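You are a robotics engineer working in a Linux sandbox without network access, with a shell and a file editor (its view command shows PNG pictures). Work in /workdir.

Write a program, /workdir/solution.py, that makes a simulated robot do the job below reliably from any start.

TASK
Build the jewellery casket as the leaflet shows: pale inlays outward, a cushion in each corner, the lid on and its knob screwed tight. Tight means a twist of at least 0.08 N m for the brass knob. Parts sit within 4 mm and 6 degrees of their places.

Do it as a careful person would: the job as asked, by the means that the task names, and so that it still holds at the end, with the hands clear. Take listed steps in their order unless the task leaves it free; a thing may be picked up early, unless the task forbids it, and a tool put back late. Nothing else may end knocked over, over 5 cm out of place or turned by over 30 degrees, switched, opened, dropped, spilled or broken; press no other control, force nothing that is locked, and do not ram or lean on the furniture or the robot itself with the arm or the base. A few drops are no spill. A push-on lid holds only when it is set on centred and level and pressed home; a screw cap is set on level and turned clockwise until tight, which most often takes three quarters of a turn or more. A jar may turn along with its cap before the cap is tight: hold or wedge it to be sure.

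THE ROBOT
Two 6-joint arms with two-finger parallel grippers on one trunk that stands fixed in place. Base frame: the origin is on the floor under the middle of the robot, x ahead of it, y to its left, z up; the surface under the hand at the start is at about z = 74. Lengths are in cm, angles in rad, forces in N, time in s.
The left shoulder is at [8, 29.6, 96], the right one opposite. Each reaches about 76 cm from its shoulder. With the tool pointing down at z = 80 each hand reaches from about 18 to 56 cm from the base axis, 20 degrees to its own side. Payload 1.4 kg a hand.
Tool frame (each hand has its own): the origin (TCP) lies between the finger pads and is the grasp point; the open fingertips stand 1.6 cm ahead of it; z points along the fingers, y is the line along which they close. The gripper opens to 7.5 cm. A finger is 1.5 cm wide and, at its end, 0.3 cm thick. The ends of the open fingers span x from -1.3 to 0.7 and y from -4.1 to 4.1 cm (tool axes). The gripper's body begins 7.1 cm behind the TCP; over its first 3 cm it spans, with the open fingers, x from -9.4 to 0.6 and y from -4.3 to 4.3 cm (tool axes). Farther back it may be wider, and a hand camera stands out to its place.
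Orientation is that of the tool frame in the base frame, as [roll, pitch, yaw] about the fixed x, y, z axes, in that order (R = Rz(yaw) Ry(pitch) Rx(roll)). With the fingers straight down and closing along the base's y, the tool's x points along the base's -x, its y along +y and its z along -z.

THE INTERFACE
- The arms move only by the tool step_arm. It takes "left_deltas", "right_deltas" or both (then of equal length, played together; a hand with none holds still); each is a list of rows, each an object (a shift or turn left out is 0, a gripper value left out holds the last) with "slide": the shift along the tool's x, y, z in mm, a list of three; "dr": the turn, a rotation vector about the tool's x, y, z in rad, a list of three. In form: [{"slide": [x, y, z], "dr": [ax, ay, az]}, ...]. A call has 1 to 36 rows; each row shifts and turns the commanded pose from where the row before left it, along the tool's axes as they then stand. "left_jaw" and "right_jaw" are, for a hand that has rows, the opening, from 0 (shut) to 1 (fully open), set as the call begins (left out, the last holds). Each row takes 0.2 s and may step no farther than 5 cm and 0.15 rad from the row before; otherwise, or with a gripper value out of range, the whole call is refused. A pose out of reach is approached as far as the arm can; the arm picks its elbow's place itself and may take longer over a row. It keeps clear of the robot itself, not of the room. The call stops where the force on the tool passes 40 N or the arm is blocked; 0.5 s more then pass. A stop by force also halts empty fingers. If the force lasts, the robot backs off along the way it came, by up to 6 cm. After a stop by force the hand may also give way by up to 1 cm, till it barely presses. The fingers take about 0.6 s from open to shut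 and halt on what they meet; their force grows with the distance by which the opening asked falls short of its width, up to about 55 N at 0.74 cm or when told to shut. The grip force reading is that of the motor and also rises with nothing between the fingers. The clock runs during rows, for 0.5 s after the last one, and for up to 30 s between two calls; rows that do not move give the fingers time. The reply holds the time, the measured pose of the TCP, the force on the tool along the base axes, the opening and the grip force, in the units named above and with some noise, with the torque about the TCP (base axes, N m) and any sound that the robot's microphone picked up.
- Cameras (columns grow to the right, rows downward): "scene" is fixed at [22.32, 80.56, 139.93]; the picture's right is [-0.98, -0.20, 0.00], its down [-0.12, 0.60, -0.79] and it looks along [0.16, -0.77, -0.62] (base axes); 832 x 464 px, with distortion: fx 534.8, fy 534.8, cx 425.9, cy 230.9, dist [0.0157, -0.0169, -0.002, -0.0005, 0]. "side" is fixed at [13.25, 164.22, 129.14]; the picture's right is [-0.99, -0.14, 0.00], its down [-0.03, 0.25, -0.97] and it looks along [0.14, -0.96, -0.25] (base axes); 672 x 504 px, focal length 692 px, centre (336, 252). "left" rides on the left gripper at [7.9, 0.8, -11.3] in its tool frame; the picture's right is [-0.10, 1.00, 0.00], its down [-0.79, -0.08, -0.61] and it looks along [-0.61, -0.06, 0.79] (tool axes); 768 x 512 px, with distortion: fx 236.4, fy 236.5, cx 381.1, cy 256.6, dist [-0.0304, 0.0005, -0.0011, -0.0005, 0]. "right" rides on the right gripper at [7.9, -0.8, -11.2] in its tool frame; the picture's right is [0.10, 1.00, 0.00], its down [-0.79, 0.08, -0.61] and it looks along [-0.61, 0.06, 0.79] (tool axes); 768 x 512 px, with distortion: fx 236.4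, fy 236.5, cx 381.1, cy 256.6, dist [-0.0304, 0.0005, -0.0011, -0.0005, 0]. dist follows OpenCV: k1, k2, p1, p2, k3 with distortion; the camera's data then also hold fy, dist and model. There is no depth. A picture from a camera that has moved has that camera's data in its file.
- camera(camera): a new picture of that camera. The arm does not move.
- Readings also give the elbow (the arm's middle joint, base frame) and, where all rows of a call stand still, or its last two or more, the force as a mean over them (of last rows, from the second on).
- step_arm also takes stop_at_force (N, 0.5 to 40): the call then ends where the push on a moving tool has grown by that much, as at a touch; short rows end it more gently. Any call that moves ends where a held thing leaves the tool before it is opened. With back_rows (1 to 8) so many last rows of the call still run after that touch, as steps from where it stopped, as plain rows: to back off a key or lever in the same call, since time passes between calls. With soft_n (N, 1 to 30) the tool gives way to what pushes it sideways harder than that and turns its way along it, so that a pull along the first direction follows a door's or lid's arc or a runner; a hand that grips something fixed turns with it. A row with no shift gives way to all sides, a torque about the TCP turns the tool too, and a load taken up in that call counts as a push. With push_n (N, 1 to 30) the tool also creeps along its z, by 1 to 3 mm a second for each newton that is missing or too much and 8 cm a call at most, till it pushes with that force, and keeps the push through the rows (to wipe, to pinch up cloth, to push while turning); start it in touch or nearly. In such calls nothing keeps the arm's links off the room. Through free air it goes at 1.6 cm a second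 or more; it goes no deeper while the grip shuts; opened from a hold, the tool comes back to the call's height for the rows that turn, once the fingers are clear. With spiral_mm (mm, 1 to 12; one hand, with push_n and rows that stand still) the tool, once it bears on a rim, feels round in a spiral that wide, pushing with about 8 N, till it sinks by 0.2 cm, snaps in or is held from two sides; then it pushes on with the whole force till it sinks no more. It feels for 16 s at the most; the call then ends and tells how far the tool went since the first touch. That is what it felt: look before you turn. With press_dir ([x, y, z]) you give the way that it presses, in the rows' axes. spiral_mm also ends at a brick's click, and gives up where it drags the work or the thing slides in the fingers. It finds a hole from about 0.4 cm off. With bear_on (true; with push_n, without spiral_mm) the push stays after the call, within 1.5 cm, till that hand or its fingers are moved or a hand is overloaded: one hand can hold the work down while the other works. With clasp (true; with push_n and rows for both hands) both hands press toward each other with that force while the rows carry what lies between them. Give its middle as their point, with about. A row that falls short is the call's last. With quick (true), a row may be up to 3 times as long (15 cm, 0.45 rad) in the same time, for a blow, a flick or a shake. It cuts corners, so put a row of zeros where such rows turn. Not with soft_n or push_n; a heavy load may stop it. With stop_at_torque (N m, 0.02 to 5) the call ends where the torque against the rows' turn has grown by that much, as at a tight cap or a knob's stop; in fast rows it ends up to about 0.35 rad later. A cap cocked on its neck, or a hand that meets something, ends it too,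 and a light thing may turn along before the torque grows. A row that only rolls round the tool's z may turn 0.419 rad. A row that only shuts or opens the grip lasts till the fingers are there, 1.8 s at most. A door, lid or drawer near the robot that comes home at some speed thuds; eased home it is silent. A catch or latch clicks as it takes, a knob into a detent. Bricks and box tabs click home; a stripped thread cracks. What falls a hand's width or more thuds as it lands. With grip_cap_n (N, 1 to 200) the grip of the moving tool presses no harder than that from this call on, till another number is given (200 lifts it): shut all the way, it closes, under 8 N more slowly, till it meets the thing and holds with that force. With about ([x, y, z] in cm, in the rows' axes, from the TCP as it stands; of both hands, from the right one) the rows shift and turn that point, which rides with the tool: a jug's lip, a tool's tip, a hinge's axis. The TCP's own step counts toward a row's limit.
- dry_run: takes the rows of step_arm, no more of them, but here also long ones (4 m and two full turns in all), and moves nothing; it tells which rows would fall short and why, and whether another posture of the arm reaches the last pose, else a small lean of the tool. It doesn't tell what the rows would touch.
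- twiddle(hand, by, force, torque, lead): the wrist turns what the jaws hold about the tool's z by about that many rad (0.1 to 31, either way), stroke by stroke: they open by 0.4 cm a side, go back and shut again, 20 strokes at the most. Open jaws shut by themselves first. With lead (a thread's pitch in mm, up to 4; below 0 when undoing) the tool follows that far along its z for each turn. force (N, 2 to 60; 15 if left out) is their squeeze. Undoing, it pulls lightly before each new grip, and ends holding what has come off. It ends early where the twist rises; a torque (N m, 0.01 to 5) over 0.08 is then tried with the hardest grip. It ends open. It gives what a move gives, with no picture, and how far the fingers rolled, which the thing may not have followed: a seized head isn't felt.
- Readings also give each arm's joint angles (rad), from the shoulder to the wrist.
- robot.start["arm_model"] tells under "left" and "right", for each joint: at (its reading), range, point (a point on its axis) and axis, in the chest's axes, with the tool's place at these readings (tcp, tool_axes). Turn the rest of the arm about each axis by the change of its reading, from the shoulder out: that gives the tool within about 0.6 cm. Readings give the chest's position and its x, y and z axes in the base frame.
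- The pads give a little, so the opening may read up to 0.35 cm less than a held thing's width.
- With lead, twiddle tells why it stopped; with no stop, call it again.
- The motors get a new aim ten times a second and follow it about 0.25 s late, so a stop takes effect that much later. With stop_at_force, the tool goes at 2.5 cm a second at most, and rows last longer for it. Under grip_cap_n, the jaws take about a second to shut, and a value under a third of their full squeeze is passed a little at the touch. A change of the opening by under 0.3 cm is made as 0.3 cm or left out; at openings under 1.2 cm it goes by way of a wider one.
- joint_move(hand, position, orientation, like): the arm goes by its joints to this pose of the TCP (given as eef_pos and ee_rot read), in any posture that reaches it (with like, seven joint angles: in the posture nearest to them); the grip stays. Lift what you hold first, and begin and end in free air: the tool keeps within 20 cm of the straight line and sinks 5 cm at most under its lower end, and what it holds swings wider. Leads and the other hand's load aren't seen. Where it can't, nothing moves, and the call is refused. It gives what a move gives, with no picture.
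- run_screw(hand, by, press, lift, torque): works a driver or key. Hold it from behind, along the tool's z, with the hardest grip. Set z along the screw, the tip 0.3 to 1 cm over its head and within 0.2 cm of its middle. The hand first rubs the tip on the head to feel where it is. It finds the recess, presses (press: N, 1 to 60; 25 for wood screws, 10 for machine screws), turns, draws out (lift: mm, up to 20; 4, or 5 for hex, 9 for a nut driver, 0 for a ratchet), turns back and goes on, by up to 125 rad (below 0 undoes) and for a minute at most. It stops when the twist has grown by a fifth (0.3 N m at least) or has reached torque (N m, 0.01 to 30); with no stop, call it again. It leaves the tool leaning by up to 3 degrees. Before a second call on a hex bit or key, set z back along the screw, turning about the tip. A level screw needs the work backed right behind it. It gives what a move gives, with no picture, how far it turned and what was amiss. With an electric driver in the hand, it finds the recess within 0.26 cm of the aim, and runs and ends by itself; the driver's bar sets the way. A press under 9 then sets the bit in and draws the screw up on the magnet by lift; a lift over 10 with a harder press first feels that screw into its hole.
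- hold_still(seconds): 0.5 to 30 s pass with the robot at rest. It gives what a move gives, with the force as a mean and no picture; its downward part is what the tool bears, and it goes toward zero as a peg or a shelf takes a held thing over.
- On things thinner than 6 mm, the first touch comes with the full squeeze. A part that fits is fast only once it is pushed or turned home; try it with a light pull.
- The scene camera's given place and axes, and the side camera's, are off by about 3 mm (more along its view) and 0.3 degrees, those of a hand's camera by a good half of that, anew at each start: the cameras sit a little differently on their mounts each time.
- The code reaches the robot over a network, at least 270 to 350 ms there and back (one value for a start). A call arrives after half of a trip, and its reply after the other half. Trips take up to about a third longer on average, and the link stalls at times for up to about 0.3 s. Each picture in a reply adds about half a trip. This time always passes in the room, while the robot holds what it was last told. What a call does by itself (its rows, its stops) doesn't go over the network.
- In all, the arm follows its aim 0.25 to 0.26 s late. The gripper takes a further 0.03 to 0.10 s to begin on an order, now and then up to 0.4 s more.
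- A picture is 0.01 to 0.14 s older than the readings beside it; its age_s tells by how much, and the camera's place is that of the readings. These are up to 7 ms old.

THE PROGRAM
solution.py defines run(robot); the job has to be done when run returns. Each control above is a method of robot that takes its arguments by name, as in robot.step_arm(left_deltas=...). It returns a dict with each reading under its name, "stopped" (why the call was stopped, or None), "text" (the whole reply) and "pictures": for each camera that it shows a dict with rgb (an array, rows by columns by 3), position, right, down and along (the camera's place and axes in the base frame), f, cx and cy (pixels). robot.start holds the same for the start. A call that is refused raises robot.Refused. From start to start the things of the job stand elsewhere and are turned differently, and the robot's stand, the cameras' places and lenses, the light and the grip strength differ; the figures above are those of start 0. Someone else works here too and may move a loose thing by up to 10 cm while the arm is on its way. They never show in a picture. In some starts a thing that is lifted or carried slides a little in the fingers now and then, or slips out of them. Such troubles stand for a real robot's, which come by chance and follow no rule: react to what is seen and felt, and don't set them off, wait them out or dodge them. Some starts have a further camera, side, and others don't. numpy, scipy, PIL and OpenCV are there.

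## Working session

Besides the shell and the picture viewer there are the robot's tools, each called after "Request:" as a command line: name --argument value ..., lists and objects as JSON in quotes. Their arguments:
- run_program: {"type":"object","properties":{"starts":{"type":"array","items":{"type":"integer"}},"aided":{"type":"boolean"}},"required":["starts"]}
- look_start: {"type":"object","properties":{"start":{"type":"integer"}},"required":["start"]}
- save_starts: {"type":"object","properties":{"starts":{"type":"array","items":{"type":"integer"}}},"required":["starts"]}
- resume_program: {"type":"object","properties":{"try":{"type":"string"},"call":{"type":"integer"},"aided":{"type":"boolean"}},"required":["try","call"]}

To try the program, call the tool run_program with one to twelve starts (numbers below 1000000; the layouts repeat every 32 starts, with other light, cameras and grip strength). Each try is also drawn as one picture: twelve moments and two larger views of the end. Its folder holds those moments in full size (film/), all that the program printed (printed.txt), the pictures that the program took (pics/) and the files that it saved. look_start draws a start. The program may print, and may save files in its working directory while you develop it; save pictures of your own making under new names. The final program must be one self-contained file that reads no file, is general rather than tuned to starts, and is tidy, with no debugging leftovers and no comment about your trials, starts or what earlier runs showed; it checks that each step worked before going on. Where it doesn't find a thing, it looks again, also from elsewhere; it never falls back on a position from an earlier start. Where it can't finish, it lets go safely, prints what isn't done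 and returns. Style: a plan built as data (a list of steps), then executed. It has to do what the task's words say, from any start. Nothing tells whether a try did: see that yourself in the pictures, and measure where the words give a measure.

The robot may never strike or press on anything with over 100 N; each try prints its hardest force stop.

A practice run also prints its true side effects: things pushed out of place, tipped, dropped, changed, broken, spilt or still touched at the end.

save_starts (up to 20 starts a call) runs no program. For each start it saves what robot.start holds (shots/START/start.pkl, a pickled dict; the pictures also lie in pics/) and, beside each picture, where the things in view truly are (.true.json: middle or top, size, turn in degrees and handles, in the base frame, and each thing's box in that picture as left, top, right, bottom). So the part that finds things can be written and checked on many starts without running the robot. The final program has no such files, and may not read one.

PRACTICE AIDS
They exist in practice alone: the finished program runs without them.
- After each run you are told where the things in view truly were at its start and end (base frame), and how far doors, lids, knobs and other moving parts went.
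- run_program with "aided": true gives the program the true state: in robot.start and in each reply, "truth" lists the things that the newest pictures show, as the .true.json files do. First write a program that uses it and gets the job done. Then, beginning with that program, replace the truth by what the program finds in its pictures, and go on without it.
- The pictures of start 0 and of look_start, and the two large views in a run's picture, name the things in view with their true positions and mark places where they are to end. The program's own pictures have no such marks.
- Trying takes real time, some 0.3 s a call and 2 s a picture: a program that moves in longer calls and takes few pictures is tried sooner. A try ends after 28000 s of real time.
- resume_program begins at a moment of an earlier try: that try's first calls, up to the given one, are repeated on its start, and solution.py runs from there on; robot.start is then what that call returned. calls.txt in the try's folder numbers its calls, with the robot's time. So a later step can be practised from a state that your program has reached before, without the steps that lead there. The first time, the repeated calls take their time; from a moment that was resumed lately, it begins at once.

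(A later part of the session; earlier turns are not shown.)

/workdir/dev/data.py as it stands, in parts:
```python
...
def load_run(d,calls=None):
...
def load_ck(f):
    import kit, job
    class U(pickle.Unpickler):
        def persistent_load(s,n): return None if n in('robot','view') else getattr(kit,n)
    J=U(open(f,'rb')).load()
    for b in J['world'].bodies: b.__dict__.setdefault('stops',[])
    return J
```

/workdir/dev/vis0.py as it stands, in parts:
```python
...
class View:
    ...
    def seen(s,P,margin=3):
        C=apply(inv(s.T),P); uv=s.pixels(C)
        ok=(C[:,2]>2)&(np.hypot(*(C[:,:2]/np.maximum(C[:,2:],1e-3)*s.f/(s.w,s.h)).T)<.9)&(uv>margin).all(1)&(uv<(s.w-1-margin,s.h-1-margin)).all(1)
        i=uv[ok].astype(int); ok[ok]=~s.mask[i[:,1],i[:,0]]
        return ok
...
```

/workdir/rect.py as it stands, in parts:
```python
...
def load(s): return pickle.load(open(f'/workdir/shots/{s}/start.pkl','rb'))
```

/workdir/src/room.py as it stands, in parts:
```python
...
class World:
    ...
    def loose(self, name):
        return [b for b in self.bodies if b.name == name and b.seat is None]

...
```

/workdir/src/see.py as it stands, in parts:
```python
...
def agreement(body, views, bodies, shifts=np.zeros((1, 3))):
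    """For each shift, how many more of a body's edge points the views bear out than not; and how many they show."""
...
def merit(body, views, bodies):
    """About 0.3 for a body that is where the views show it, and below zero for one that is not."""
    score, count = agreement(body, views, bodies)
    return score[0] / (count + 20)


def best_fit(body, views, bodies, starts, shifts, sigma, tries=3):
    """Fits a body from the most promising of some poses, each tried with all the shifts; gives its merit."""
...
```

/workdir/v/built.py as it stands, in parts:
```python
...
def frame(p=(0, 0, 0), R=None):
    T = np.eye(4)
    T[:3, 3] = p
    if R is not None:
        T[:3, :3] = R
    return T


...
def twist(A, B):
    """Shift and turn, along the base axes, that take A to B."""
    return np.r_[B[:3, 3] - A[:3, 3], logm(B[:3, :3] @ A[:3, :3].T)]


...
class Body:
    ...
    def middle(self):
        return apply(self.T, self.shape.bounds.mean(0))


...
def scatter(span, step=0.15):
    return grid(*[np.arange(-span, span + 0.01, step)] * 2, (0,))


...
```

```bash
cd /workdir/dev && cat > ws.py <<'E'
from data import *
from work import *
import time
for run in sys.argv[1:]:
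  d=f'/workdir/runs/{run}'
  N=pickle.load(open(d+'/log.pkl','rb'))['notes']; cks=sorted(int(f[-8:-4]) for f in glob.glob(d+'/ck*.pkl')); seen={}
  for c,k in [(c,k) for c,a,k in N if a[0]=='held' and k['name']=='post']:
    ck=max(x for x in cks if x<=c); seen[ck]=seen.get(ck,0)+1
    if seen[ck] not in ((1,3,4) if run[:3]=='040' else (1,3)): continue
    V=load_run(run,lambda x:c-2<=x<=c)['views'][-2:]
    J=load_ck(f'{d}/ck{ck:04d}.pkl'); W=J['world']
    mv=[a for cc,a,kk in N if a[0]=='move' and cc<=c][-1]
    if not W.loose('post'): continue
    b=min(W.loose('post'),key=lambda b:np.linalg.norm(b.middle()-mv[2])); b.T=T0=k['pose']
    tool=V[0].T@inv(J['hands'][V[0].what[1]=='right'].mount); m0=merit(b,V,W.bodies); s0=agreement(b,V,W.bodies)[0][0]
    st=[T0@frame(R=rz(a*DEG)) for a in range(-24,25,4)]
    m=best_fit(b,V,W.bodies,st,scatter(0.75)[:,[0,2,1]]@tool[:3,:3].T,[.08,.08,.08,.01,.01,.03]); s1=agreement(b,V,W.bodies)[0][0]
    x=twist(np.eye(4),inv(T0)@b.T)*MM
    if s1-s0>6 or run[:3]=='040': print(run[-4:],c,'skew',round(mv[5]),'merit %.2f -> %.2f  score %.0f -> %.0f'%(m0,m,s0,s1),x.round(1))
  print(run,'checked',len(seen))
E
python ws.py 040_start5016 039_start5016 039_start5012 039_start5007 039_start5008 039_start5010 039_start5021 039_start5014 039_start4997 039_start5020 039_start4998
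```

```text
5016 349 skew -24 merit 0.06 -> 0.10  score 7 -> 12 [-0.2  1.4  4.2 -0.1 -0.   8. ]
5016 357 skew -24 merit 0.07 -> 0.29  score 7 -> 30 [ 0.1  0.5  1.5  0.1 -0.2 12.1]
5016 427 skew -24 merit 0.04 -> 0.18  score 4 -> 18 [ 0.1 -0.7  1.9 -0.  -0.1 16. ]
5016 1089 skew 0 merit 0.24 -> 0.31  score 23 -> 33 [-4.9 -0.  -2.2 -0.  -0.2 -0.3]
5016 1134 skew 0 merit 0.38 -> 0.41  score 31 -> 33 [-0.1  0.1  2.1 -0.2  0.2 -3.2]
5016 1143 skew 0 merit 0.24 -> 0.29  score 17 -> 22 [-0.1 -1.1  1.1 -0.1 -0.   3.9]
5016 1210 skew 0 merit 0.29 -> 0.33  score 21 -> 24 [ 0.3 -0.7  1.  -0.4  0.1 -4.2]
040_start5016 checked 3
5016 51 skew 0 merit 0.36 -> 0.37  score 24 -> 31 [-0.5  0.1  0.2  0.1 -0.1 -7.7]
5016 123 skew 0 merit 0.21 -> 0.29  score 14 -> 21 [ 0.5  0.1 -1.2 -0.1  0.1 -7.5]
5016 476 skew -24 merit 0.10 -> 0.20  score 11 -> 20 [-0.6 -0.4  1.9 -0.1 -0.2 -7.6]
039_start5016 checked 4
5012 94 skew 0 merit 0.10 -> 0.19  score 6 -> 14 [ 0.  -1.5 -2.9  0.   0.   7.9]
5012 142 skew 0 merit 0.36 -> 0.39  score 24 -> 31 [-0.1  0.  -0.   0.1 -0.   0.3]
5012 314 skew 0 merit 0.01 -> 0.12  score 0 -> 9 [-0.   7.  -6.6 -0.   0.1 11.8]
039_start5012 checked 7
5007 87 skew 0 merit 0.05 -> 0.17  score 3 -> 12 [-1.3 -0.1  3.5 -0.   0.1  4.4]
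039_start5007 checked 4
5008 49 skew 0 merit 0.41 -> 0.43  score 31 -> 38 [ 1.8 -0.6  0.9  0.2  0.1  6.6]
039_start5008 checked 4
5010 104 skew 0 merit 0.35 -> 0.39  score 25 -> 37 [-0.1 -0.9 -0.2  0.1 -0.1 -7.1]
039_start5010 checked 4
5021 123 skew 0 merit 0.34 -> 0.40  score 28 -> 35 [-0.  -3.   0.5  0.1 -0.1  3.6]
039_start5021 checked 5
5014 157 skew 0 merit 0.12 -> 0.24  score 6 -> 15 [  0.2  -0.1  -2.9  -0.1   0.1 -11.9]
039_start5014 checked 4
4997 51 skew 0 merit 0.38 -> 0.40  score 26 -> 33 [-0.8 -1.   0.6  0.  -0.2  7.8]
4997 107 skew 0 merit 0.26 -> 0.34  score 10 -> 18 [-4.4 -0.4  2.   0.1  0.  -7.3]
4997 114 skew 0 merit 0.35 -> 0.39  score 20 -> 27 [-4.4 -0.4  2.   0.1  0.  -7.1]
039_start4997 checked 4
5020 105 skew 0 merit 0.01 -> 0.15  score 0 -> 16 [ 2.6 -1.  -1.5  0.2  0.1 -4.9]
5020 194 skew 0 merit 0.11 -> 0.20  score 6 -> 14 [  0.    0.4   1.6  -0.   -0.1 -19.7]
039_start5020 checked 4
4998 101 skew 0 merit 0.13 -> 0.19  score 14 -> 24 [  0.   -0.1  -0.7  -0.    0.  -15.9]
039_start4998 checked 8
```

```bash
cd /workdir && for s in 4998 5007 5021; do echo == $s; grep "TROUBLE\|\] move\|\] left\|inspect post False\|\] haul " runs/039_start$s/notes.txt | awk '/long panel/{exit} {print}' | awk -F'[][]' '$2<520' | cut -c1-135 | head -22; done; echo; grep -H "\] left post" runs/03[3-9]*/notes.txt | grep -v "036_" | awk '{print $4}' | sort -n | tr '\n' ' '; echo; grep -H "\] move" runs/03[3-9]*/notes.txt | grep -v "036_\|039_start5016" | grep -v " 0.0 tool" | cut -c6-150 | head -20
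```

```text
== 4998
[32] move right [59.45 -9.31 75.25] [ 32.32 -21.61  75.99] False 0.0 tool [ -0. -20. 120.]
[39] TROUBLE the post lies otherwise than it seemed
[40] move right [59.47 -9.26 75.28] [ 32.32 -21.61  75.99] False 0.0 tool [ -0. -20. 120.]
[47] inspect post False -0.026 [-0.49 -0.15 -0.  ] 88 [ 0.84  0.29 -0.49  0.63 -0.79  0.2 ]
[47] TROUBLE the post is not where it was seen
[78] move right [59.45 -9.36 75.25] [ 32.32 -21.61  75.99] False 0.0 tool [ -0. -25. 120.]
[85] TROUBLE the post lies otherwise than it seemed
[86] move right [59.45 -9.25 75.33] [ 32.32 -21.61  75.99] False 0.0 tool [ -0. -20. 120.]
[115] left post 0.417 [ 0.69 -0.08 -0.07 -0.05 -0.03  0.29]
[115] move left [ 30.82 -18.92  75.98] [39.76 13.59 75.1 ] False 0.0 tool [  -0.   45. -135.]
[149] left post -0.271 [ 0.1  -0.11  0.    0.    0.   -0.05]
[149] move right [ 50.75 -14.09  78.22] [50.36 -8.41 75.45] True 0.0 tool [  0. -15.   0.]
[203] left post 0.372 [-0.47 -0.39 -0.07 -0.05 -0.07 -0.24]
[208] move left [56.88 15.95 77.12] [50.36  7.59 75.45] True 0.0 tool [  0. -20.   0.]
[248] left post 0.354 [-0.12  0.18 -0.04  0.02 -0.06 -0.04]
[254] move right [ 35.66 -13.31  78.19] [39.16 -8.41 75.45] True 0.0 tool [ 0.  0. 90.]
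[303] left post 0.276 [ 0.15 -0.23 -0.01 -0.01  0.04 -0.4 ]
[308] move left [39.77 13.58 78.23] [39.16  7.59 75.45] True 0.0 tool [  0.   0. -90.]
[316] inspect post False -0.272 [-0.89 -0.93  0.  ] 70 [-4.5  1.5  0.   0.   0.   0. ]
[316] TROUBLE the post is not where it was seen
[346] move left [37.18 10.87 75.94] [36.82 13.3  75.99] False 12.0 tool [  -0.  -25. -120.]
[376] left post 0.403 [-0.01  1.52 -0.04  0.01  0.    0.1 ]
== 5007
[32] move right [ 27.05 -23.63  77.1 ] [ 55.48 -13.4   75.45] True 0.0 tool [  0.    10.   -89.69]
[39] inspect post False -0.067 [-1. -1.  0.] 93 [-0.29  0.34 -0.    0.03  0.03 -0.83]
[39] TROUBLE the post is not where it was seen
[69] move right [ 27.04 -23.61  77.11] [ 55.48 -13.4   75.45] True 0.0 tool [  0.    10.   -89.69]
[112] left post 0.322 [ 0.08  0.03  0.04 -0.02 -0.    0.6 ]
[118] move left [37.4   2.5  78.21] [55.39  2.6  75.45] True 0.0 tool [  0.   -25.     0.31]
[158] left post 0.47 [-0.12  0.04 -0.03  0.03 -0.02  0.16]
[163] move right [60.54 -9.56 78.21] [ 44.28 -13.46  75.45] True 0.0 tool [ -0.   -30.    90.31]
[201] left post 0.451 [-0.32  0.57 -0.08  0.03  0.01  1.1 ]
[207] move left [30.65 28.65 78.24] [44.19  2.54 75.45] True 0.0 tool [-0.   -5.    0.31]
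[256] left post 0.449 [-0.26  0.34 -0.05  0.01 -0.04 -0.68]
[261] move right [28.54  0.82 76.24] [ 39.46 -29.49  75.1 ] False 0.0 tool [ 0.   30.   45.31]
[294] left cushion 0.461 [ 0.43  2.02 -0.03 -0.01 -0.01 -0.92]
[294] move right [ 28.47 -15.78  76.18] [ 38.42 -20.49  75.1 ] False 0.0 tool [  0.    20.   -44.69]
[326] left cushion 0.453 [ 2.5  -0.4   0.04  0.02  0.01  0.26]
[326] move right [ 30.35 -29.4   76.49] [ 33.44 -25.52  75.1 ] False 0.0 tool [0.   0.   0.31]
[371] left cushion 0.466 [-0.16  0.02 -0.05  0.    0.01 -0.25]
[371] move left [27.46 -5.06 75.22] [36.26  9.   75.1 ] False 0.0 tool [0.   0.   0.31]
[405] left knob 0.48 [1.  0.7 0.  0.  0.  0. ]
[405] haul 1.656 left [-15.5    9.    77.05] [-0.01  1.    0.  ] [-3.83  4.6   0.  ]
[431] move left [51.14 21.99 77.6 ] [51.78 -2.55 76.7 ] True 0.0 tool [  0.   -30.   -92.01]
== 5021
[32] move left [61.51 17.88 78.22] [51.83 19.2  75.1 ] False 0.0 tool [  0.   -30.   -90.01]
[62] left post 0.246 [-0.24  0.12  0.    0.    0.03  0.33]
[62] move left [51.81 19.21 78.23] [60.43 12.7  75.45] True 0.0 tool [  0.   -30.    -0.01]
[100] left post 0.363 [ 0.18  0.19 -0.03  0.01 -0.02  0.62]
[105] move right [ 46.1  -19.1   78.21] [60.43 -3.3  75.45] True 0.0 tool [ -0.   -40.    -0.01]
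[155] left post 0.32 [-0.32  0.57 -0.11 -0.06 -0.04  2.38]
[161] move left [45.15 16.69 78.21] [49.23 12.7  75.45] True 0.0 tool [  0.    -5.   -90.01]
[200] left post 0.184 [ 0.39 -0.04 -0.02  0.01  0.03  1.25]
[205] move right [ 32.04 -17.85  77.12] [49.23 -3.3  75.45] True 0.0 tool [  0.   -25.    89.99]
[212] inspect post False 0.015 [-1. -1. -0.] 66 [-0.11 -0.17 -0.03 -0.05 -0.02 -1.06]
[212] TROUBLE the post is not where it was seen
[242] move right [ 32.05 -17.91  77.12] [49.23 -3.3  75.45] True 0.0 tool [  0.   -25.    89.99]
[315] left post 0.399 [-0.35  0.55 -0.01  0.01 -0.05  1.31]
[320] move right [33.62  7.24 76.22] [ 45.33 -23.8   75.1 ] False 0.0 tool [ 0.    0.   44.99]
[351] left cushion 0.341 [ 2.61  2.01  0.02 -0.01  0.02  0.01]
[351] move right [ 42.38 -33.34  75.94] [ 38.82 -27.8   75.1 ] False 0.0 tool [ 0.    0.   -0.01]
[380] left cushion 0.476 [2.88 0.15 0.02 0.01 0.   0.48]
[380] move left [32.85 -4.47 75.22] [37.83 19.2  75.1 ] False 0.0 tool [ 0.    0.   -0.01]
[413] left knob 0.475 [-0.7 -0.3  0.   0.   0.   0. ]
[413] haul 0.367 left [-15.5    6.    77.05] [0. 1. 0.] [-8.83  3.53  0.  ]
[441] move left [49.94 32.72 77.6 ] [52.46  8.3  76.7 ] True 0.0 tool [ 0.   10.   92.38]

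-0.271 0.102 0.109 0.146 0.155 0.169 0.184 0.237 0.239 0.246 0.247 0.251 0.251 0.273 0.275 0.276 0.281 0.29 0.291 0.296 0.298 0.304 0.309 0.312 0.316 0.318 0.319 0.319 0.32 0.32 0.321 0.322 0.323 0.323 0.323 0.327 0.328 0.33 0.333 0.334 0.336 0.336 0.338 0.339 0.339 0.342 0.345 0.35 0.351 0.353 0.354 0.359 0.359 0.361 0.361 0.363 0.366 0.367 0.367 0.368 0.37 0.372 0.376 0.376 0.377 0.384 0.389 0.39 0.398 0.399 0.399 0.403 0.403 0.405 0.415 0.417 0.422 0.423 0.424 0.425 0.427 0.428 0.436 0.446 0.448 0.449 0.451 0.451 0.457 0.46 0.466 0.469 0.47 0.473 
034_start4009/notes.txt:[176] move left [59.85  8.99 76.33] [44.66 10.8  75.99] False -12.0 tool [  -0.      5.   -150.21]
034_start4024/notes.txt:[128] move right [18.06  0.23 77.1 ] [24.57 -3.2  75.1 ] False -24.0 tool [  0.    30.   -45.04]
034_start4024/notes.txt:[137] move left [19.62 -0.77 77.12] [45.68 18.29 75.45] True -24.0 tool [ 0.   15.   89.96]
039_start4998/notes.txt:[346] move left [37.18 10.87 75.94] [36.82 13.3  75.99] False 12.0 tool [  -0.  -25. -120.]
```

```bash
cd /workdir && p(){ grep -v "look \|scene" runs/$1/notes.txt | awk -F'[][]' -v a=$2 -v b=$3 '$2>=a && $2<=b' | cut -c1-150; echo; }; p 040_start5016 977 1008; p 040_start5016 1832 1865; p 039_start4998 128 149; p 039_start5021 48 62
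```

```text
[977] pushed 0.716
[977] TROUBLE the post does not go in
[979] follow right 9 q err [  2. -18.  29. -20.  -8.  22.]
[982] follow right 33 q err [ 13. -36.  50. -44. -12.  40.]
[984] held 0.058 [-0.  0. -0. -0.  0.  0.]
[985] follow right 3 q err [ 12. -36.  42. -33. -11.  34.]
[1001] nudged 6.7 ^ 15.6 13.2 14.4 14.2 15.8 14.5 14.0 14.7 15.0 14.0 14.9 15.4 15.0 14.6 hover 11.742
[1004] jaw 3.3 200 -> 3.28 0.1
[1006] follow right 6 q err [ 12. -39.  59. -45.  -0.  24.]
[1008] left post -0.341 [ 0.23  0.6  -0.   -0.    0.   -0.37]
[1008] CHECKPOINT post
[1008] choose post 0 0 [[3.13]]
[1008] move right [ 26.   -13.85  78.22] [37.02 17.37 75.45] True 0.0 tool [  0.    20.   178.82]

[1832] pushed 1.098
[1832] TROUBLE the post does not go in
[1834] follow right 9 q err [  0.  21. -52.  41.  -4.  -4.]
[1837] follow right 34 q err [ 12. -46.  -5.  30. -17.  23.]
[1838] made up [ 12. -45.  -2.  28. -17.  14.]
[1840] held 0.307 [ 0.12  0.08  0.03 -0.01 -0.03  0.  ]
[1841] follow right 5 q err [ 13. -57.  -0.  29. -14.  16.]
[1842] made up [ 12. -52.  -0.  25. -14.  14.]
[1858] nudged 12.1 6.5 6.9 5.9 5.3 4.7 5.5 5.6 6.5 5.7 6.8 ^ 4.0 5.4 5.4 5.9 hover 13.849
[1861] jaw 3.3 200 -> 3.3 0.1
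[1863] follow right 5 q err [  5. -28. -20.  33.   0.  10.]
[1865] left post -0.269 [ 0.12  0.01  0.   -0.    0.   -0.04]
[1865] CHECKPOINT post
[1865] choose post 0 0 [[0.98]]
[1865] move left [ 25.99 -13.91  78.23] [37.02 17.37 75.45] True 0.0 tool [  0.     0.   -91.18]

[128] nudged 1.2 0.4 hover 1.213
[130] jaw 0 200 -> 1.71 55.5
[132] follow left 3 q err [  2.   1.   4. -12.   0.  -0.]
[134] follow left 9 q err [  2.   6.   3. -12.  -1.   3.]
[136] held 0.313 [-0.57 -0.01 -0.25  0.01  0.09  0.01]
[138] follow left 22 q err [ 1.  1. -3.  9. -9.  0.]
[140] held 0.348 [ 0.49 -0.01  0.15 -0.01 -0.1  -0.01]
[141] follow left 4 q err [ 1.  1. -3.  8. -9. -4.]
[142] nudged 3.6 0.5 hover 4.204
[145] jaw 3.3 200 -> 3.31 0.0
[147] follow left 8 q err [ 4.  4. -4. -5. -1.  2.]
[149] left post -0.271 [ 0.1  -0.11  0.    0.    0.   -0.05]
[149] CHECKPOINT post
[149] choose post 0 2 [[ inf 2.8  1.86 2.6 ]
[149] move right [ 50.75 -14.09  78.22] [50.36 -8.41 75.45] True 0.0 tool [  0. -15.   0.]

[49] held 0.391 [-0.77 -0.05  0.08 -0.02 -0.19 -0.03]
[51] follow left 21 q err [-1. -4.  2.  5.  7. -1.]
[52] slipped left [ 1.16 -0.1   0.02]
[53] held 0.239 [ 0.04  0.02  0.07 -0.   -0.04  0.01]
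[54] follow left 3 q err [ 2. -4.  2.  8.  2. -0.]
[55] nudged 5.1 0.8 hover 6.452
[58] jaw 3.3 200 -> 3.32 0.1
[60] follow left 7 q err [ 0.  8. -8.  3.  0.  1.]
[62] left post 0.246 [-0.24  0.12  0.    0.    0.03  0.33]
[62] grooves [-1. -1.  0.] 0.0
[62] CHECKPOINT post
[62] choose post 0 0 [[2.84  inf  inf  inf]
 [6.81 2.14 4.59 2.8 ]]
[62] move left [51.81 19.21 78.23] [60.43 12.7  75.45] True 0.0 tool [  0.   -30.    -0.01]
```

```bash
cd /workdir; ls; wc -l src/*.py; cat solution.py | head; cat resume.json 2>/dev/null
```

```text
a1.py
a2.py
a3.py
a4.py
a5.py
a6.py
a7.py
a8.py
build.py
crop.py
dev
pics
rect.py
resume.json
runs
shots
solution.py
src
start0
t1.py
t10.py
t11.py
t12.py
t2.py
t3.py
t4.py
t5.py
t6.py
t7.py
t8.py
t9.py
truth.py
v
   195 src/arm.py
    44 src/devtools.py
   320 src/find.py
    98 src/geom.py
   282 src/hand.py
   227 src/job.py
    76 src/kit.py
   308 src/plan.py
    89 src/room.py
   300 src/see.py
   114 src/solid.py
   553 src/work.py
  2606 total
import sys; sys.path.insert(0,'/workdir/src'); from job import *
{"file": "/workdir/runs/039_start5016/ck0315.pkl", "stop": "long panel"}
```

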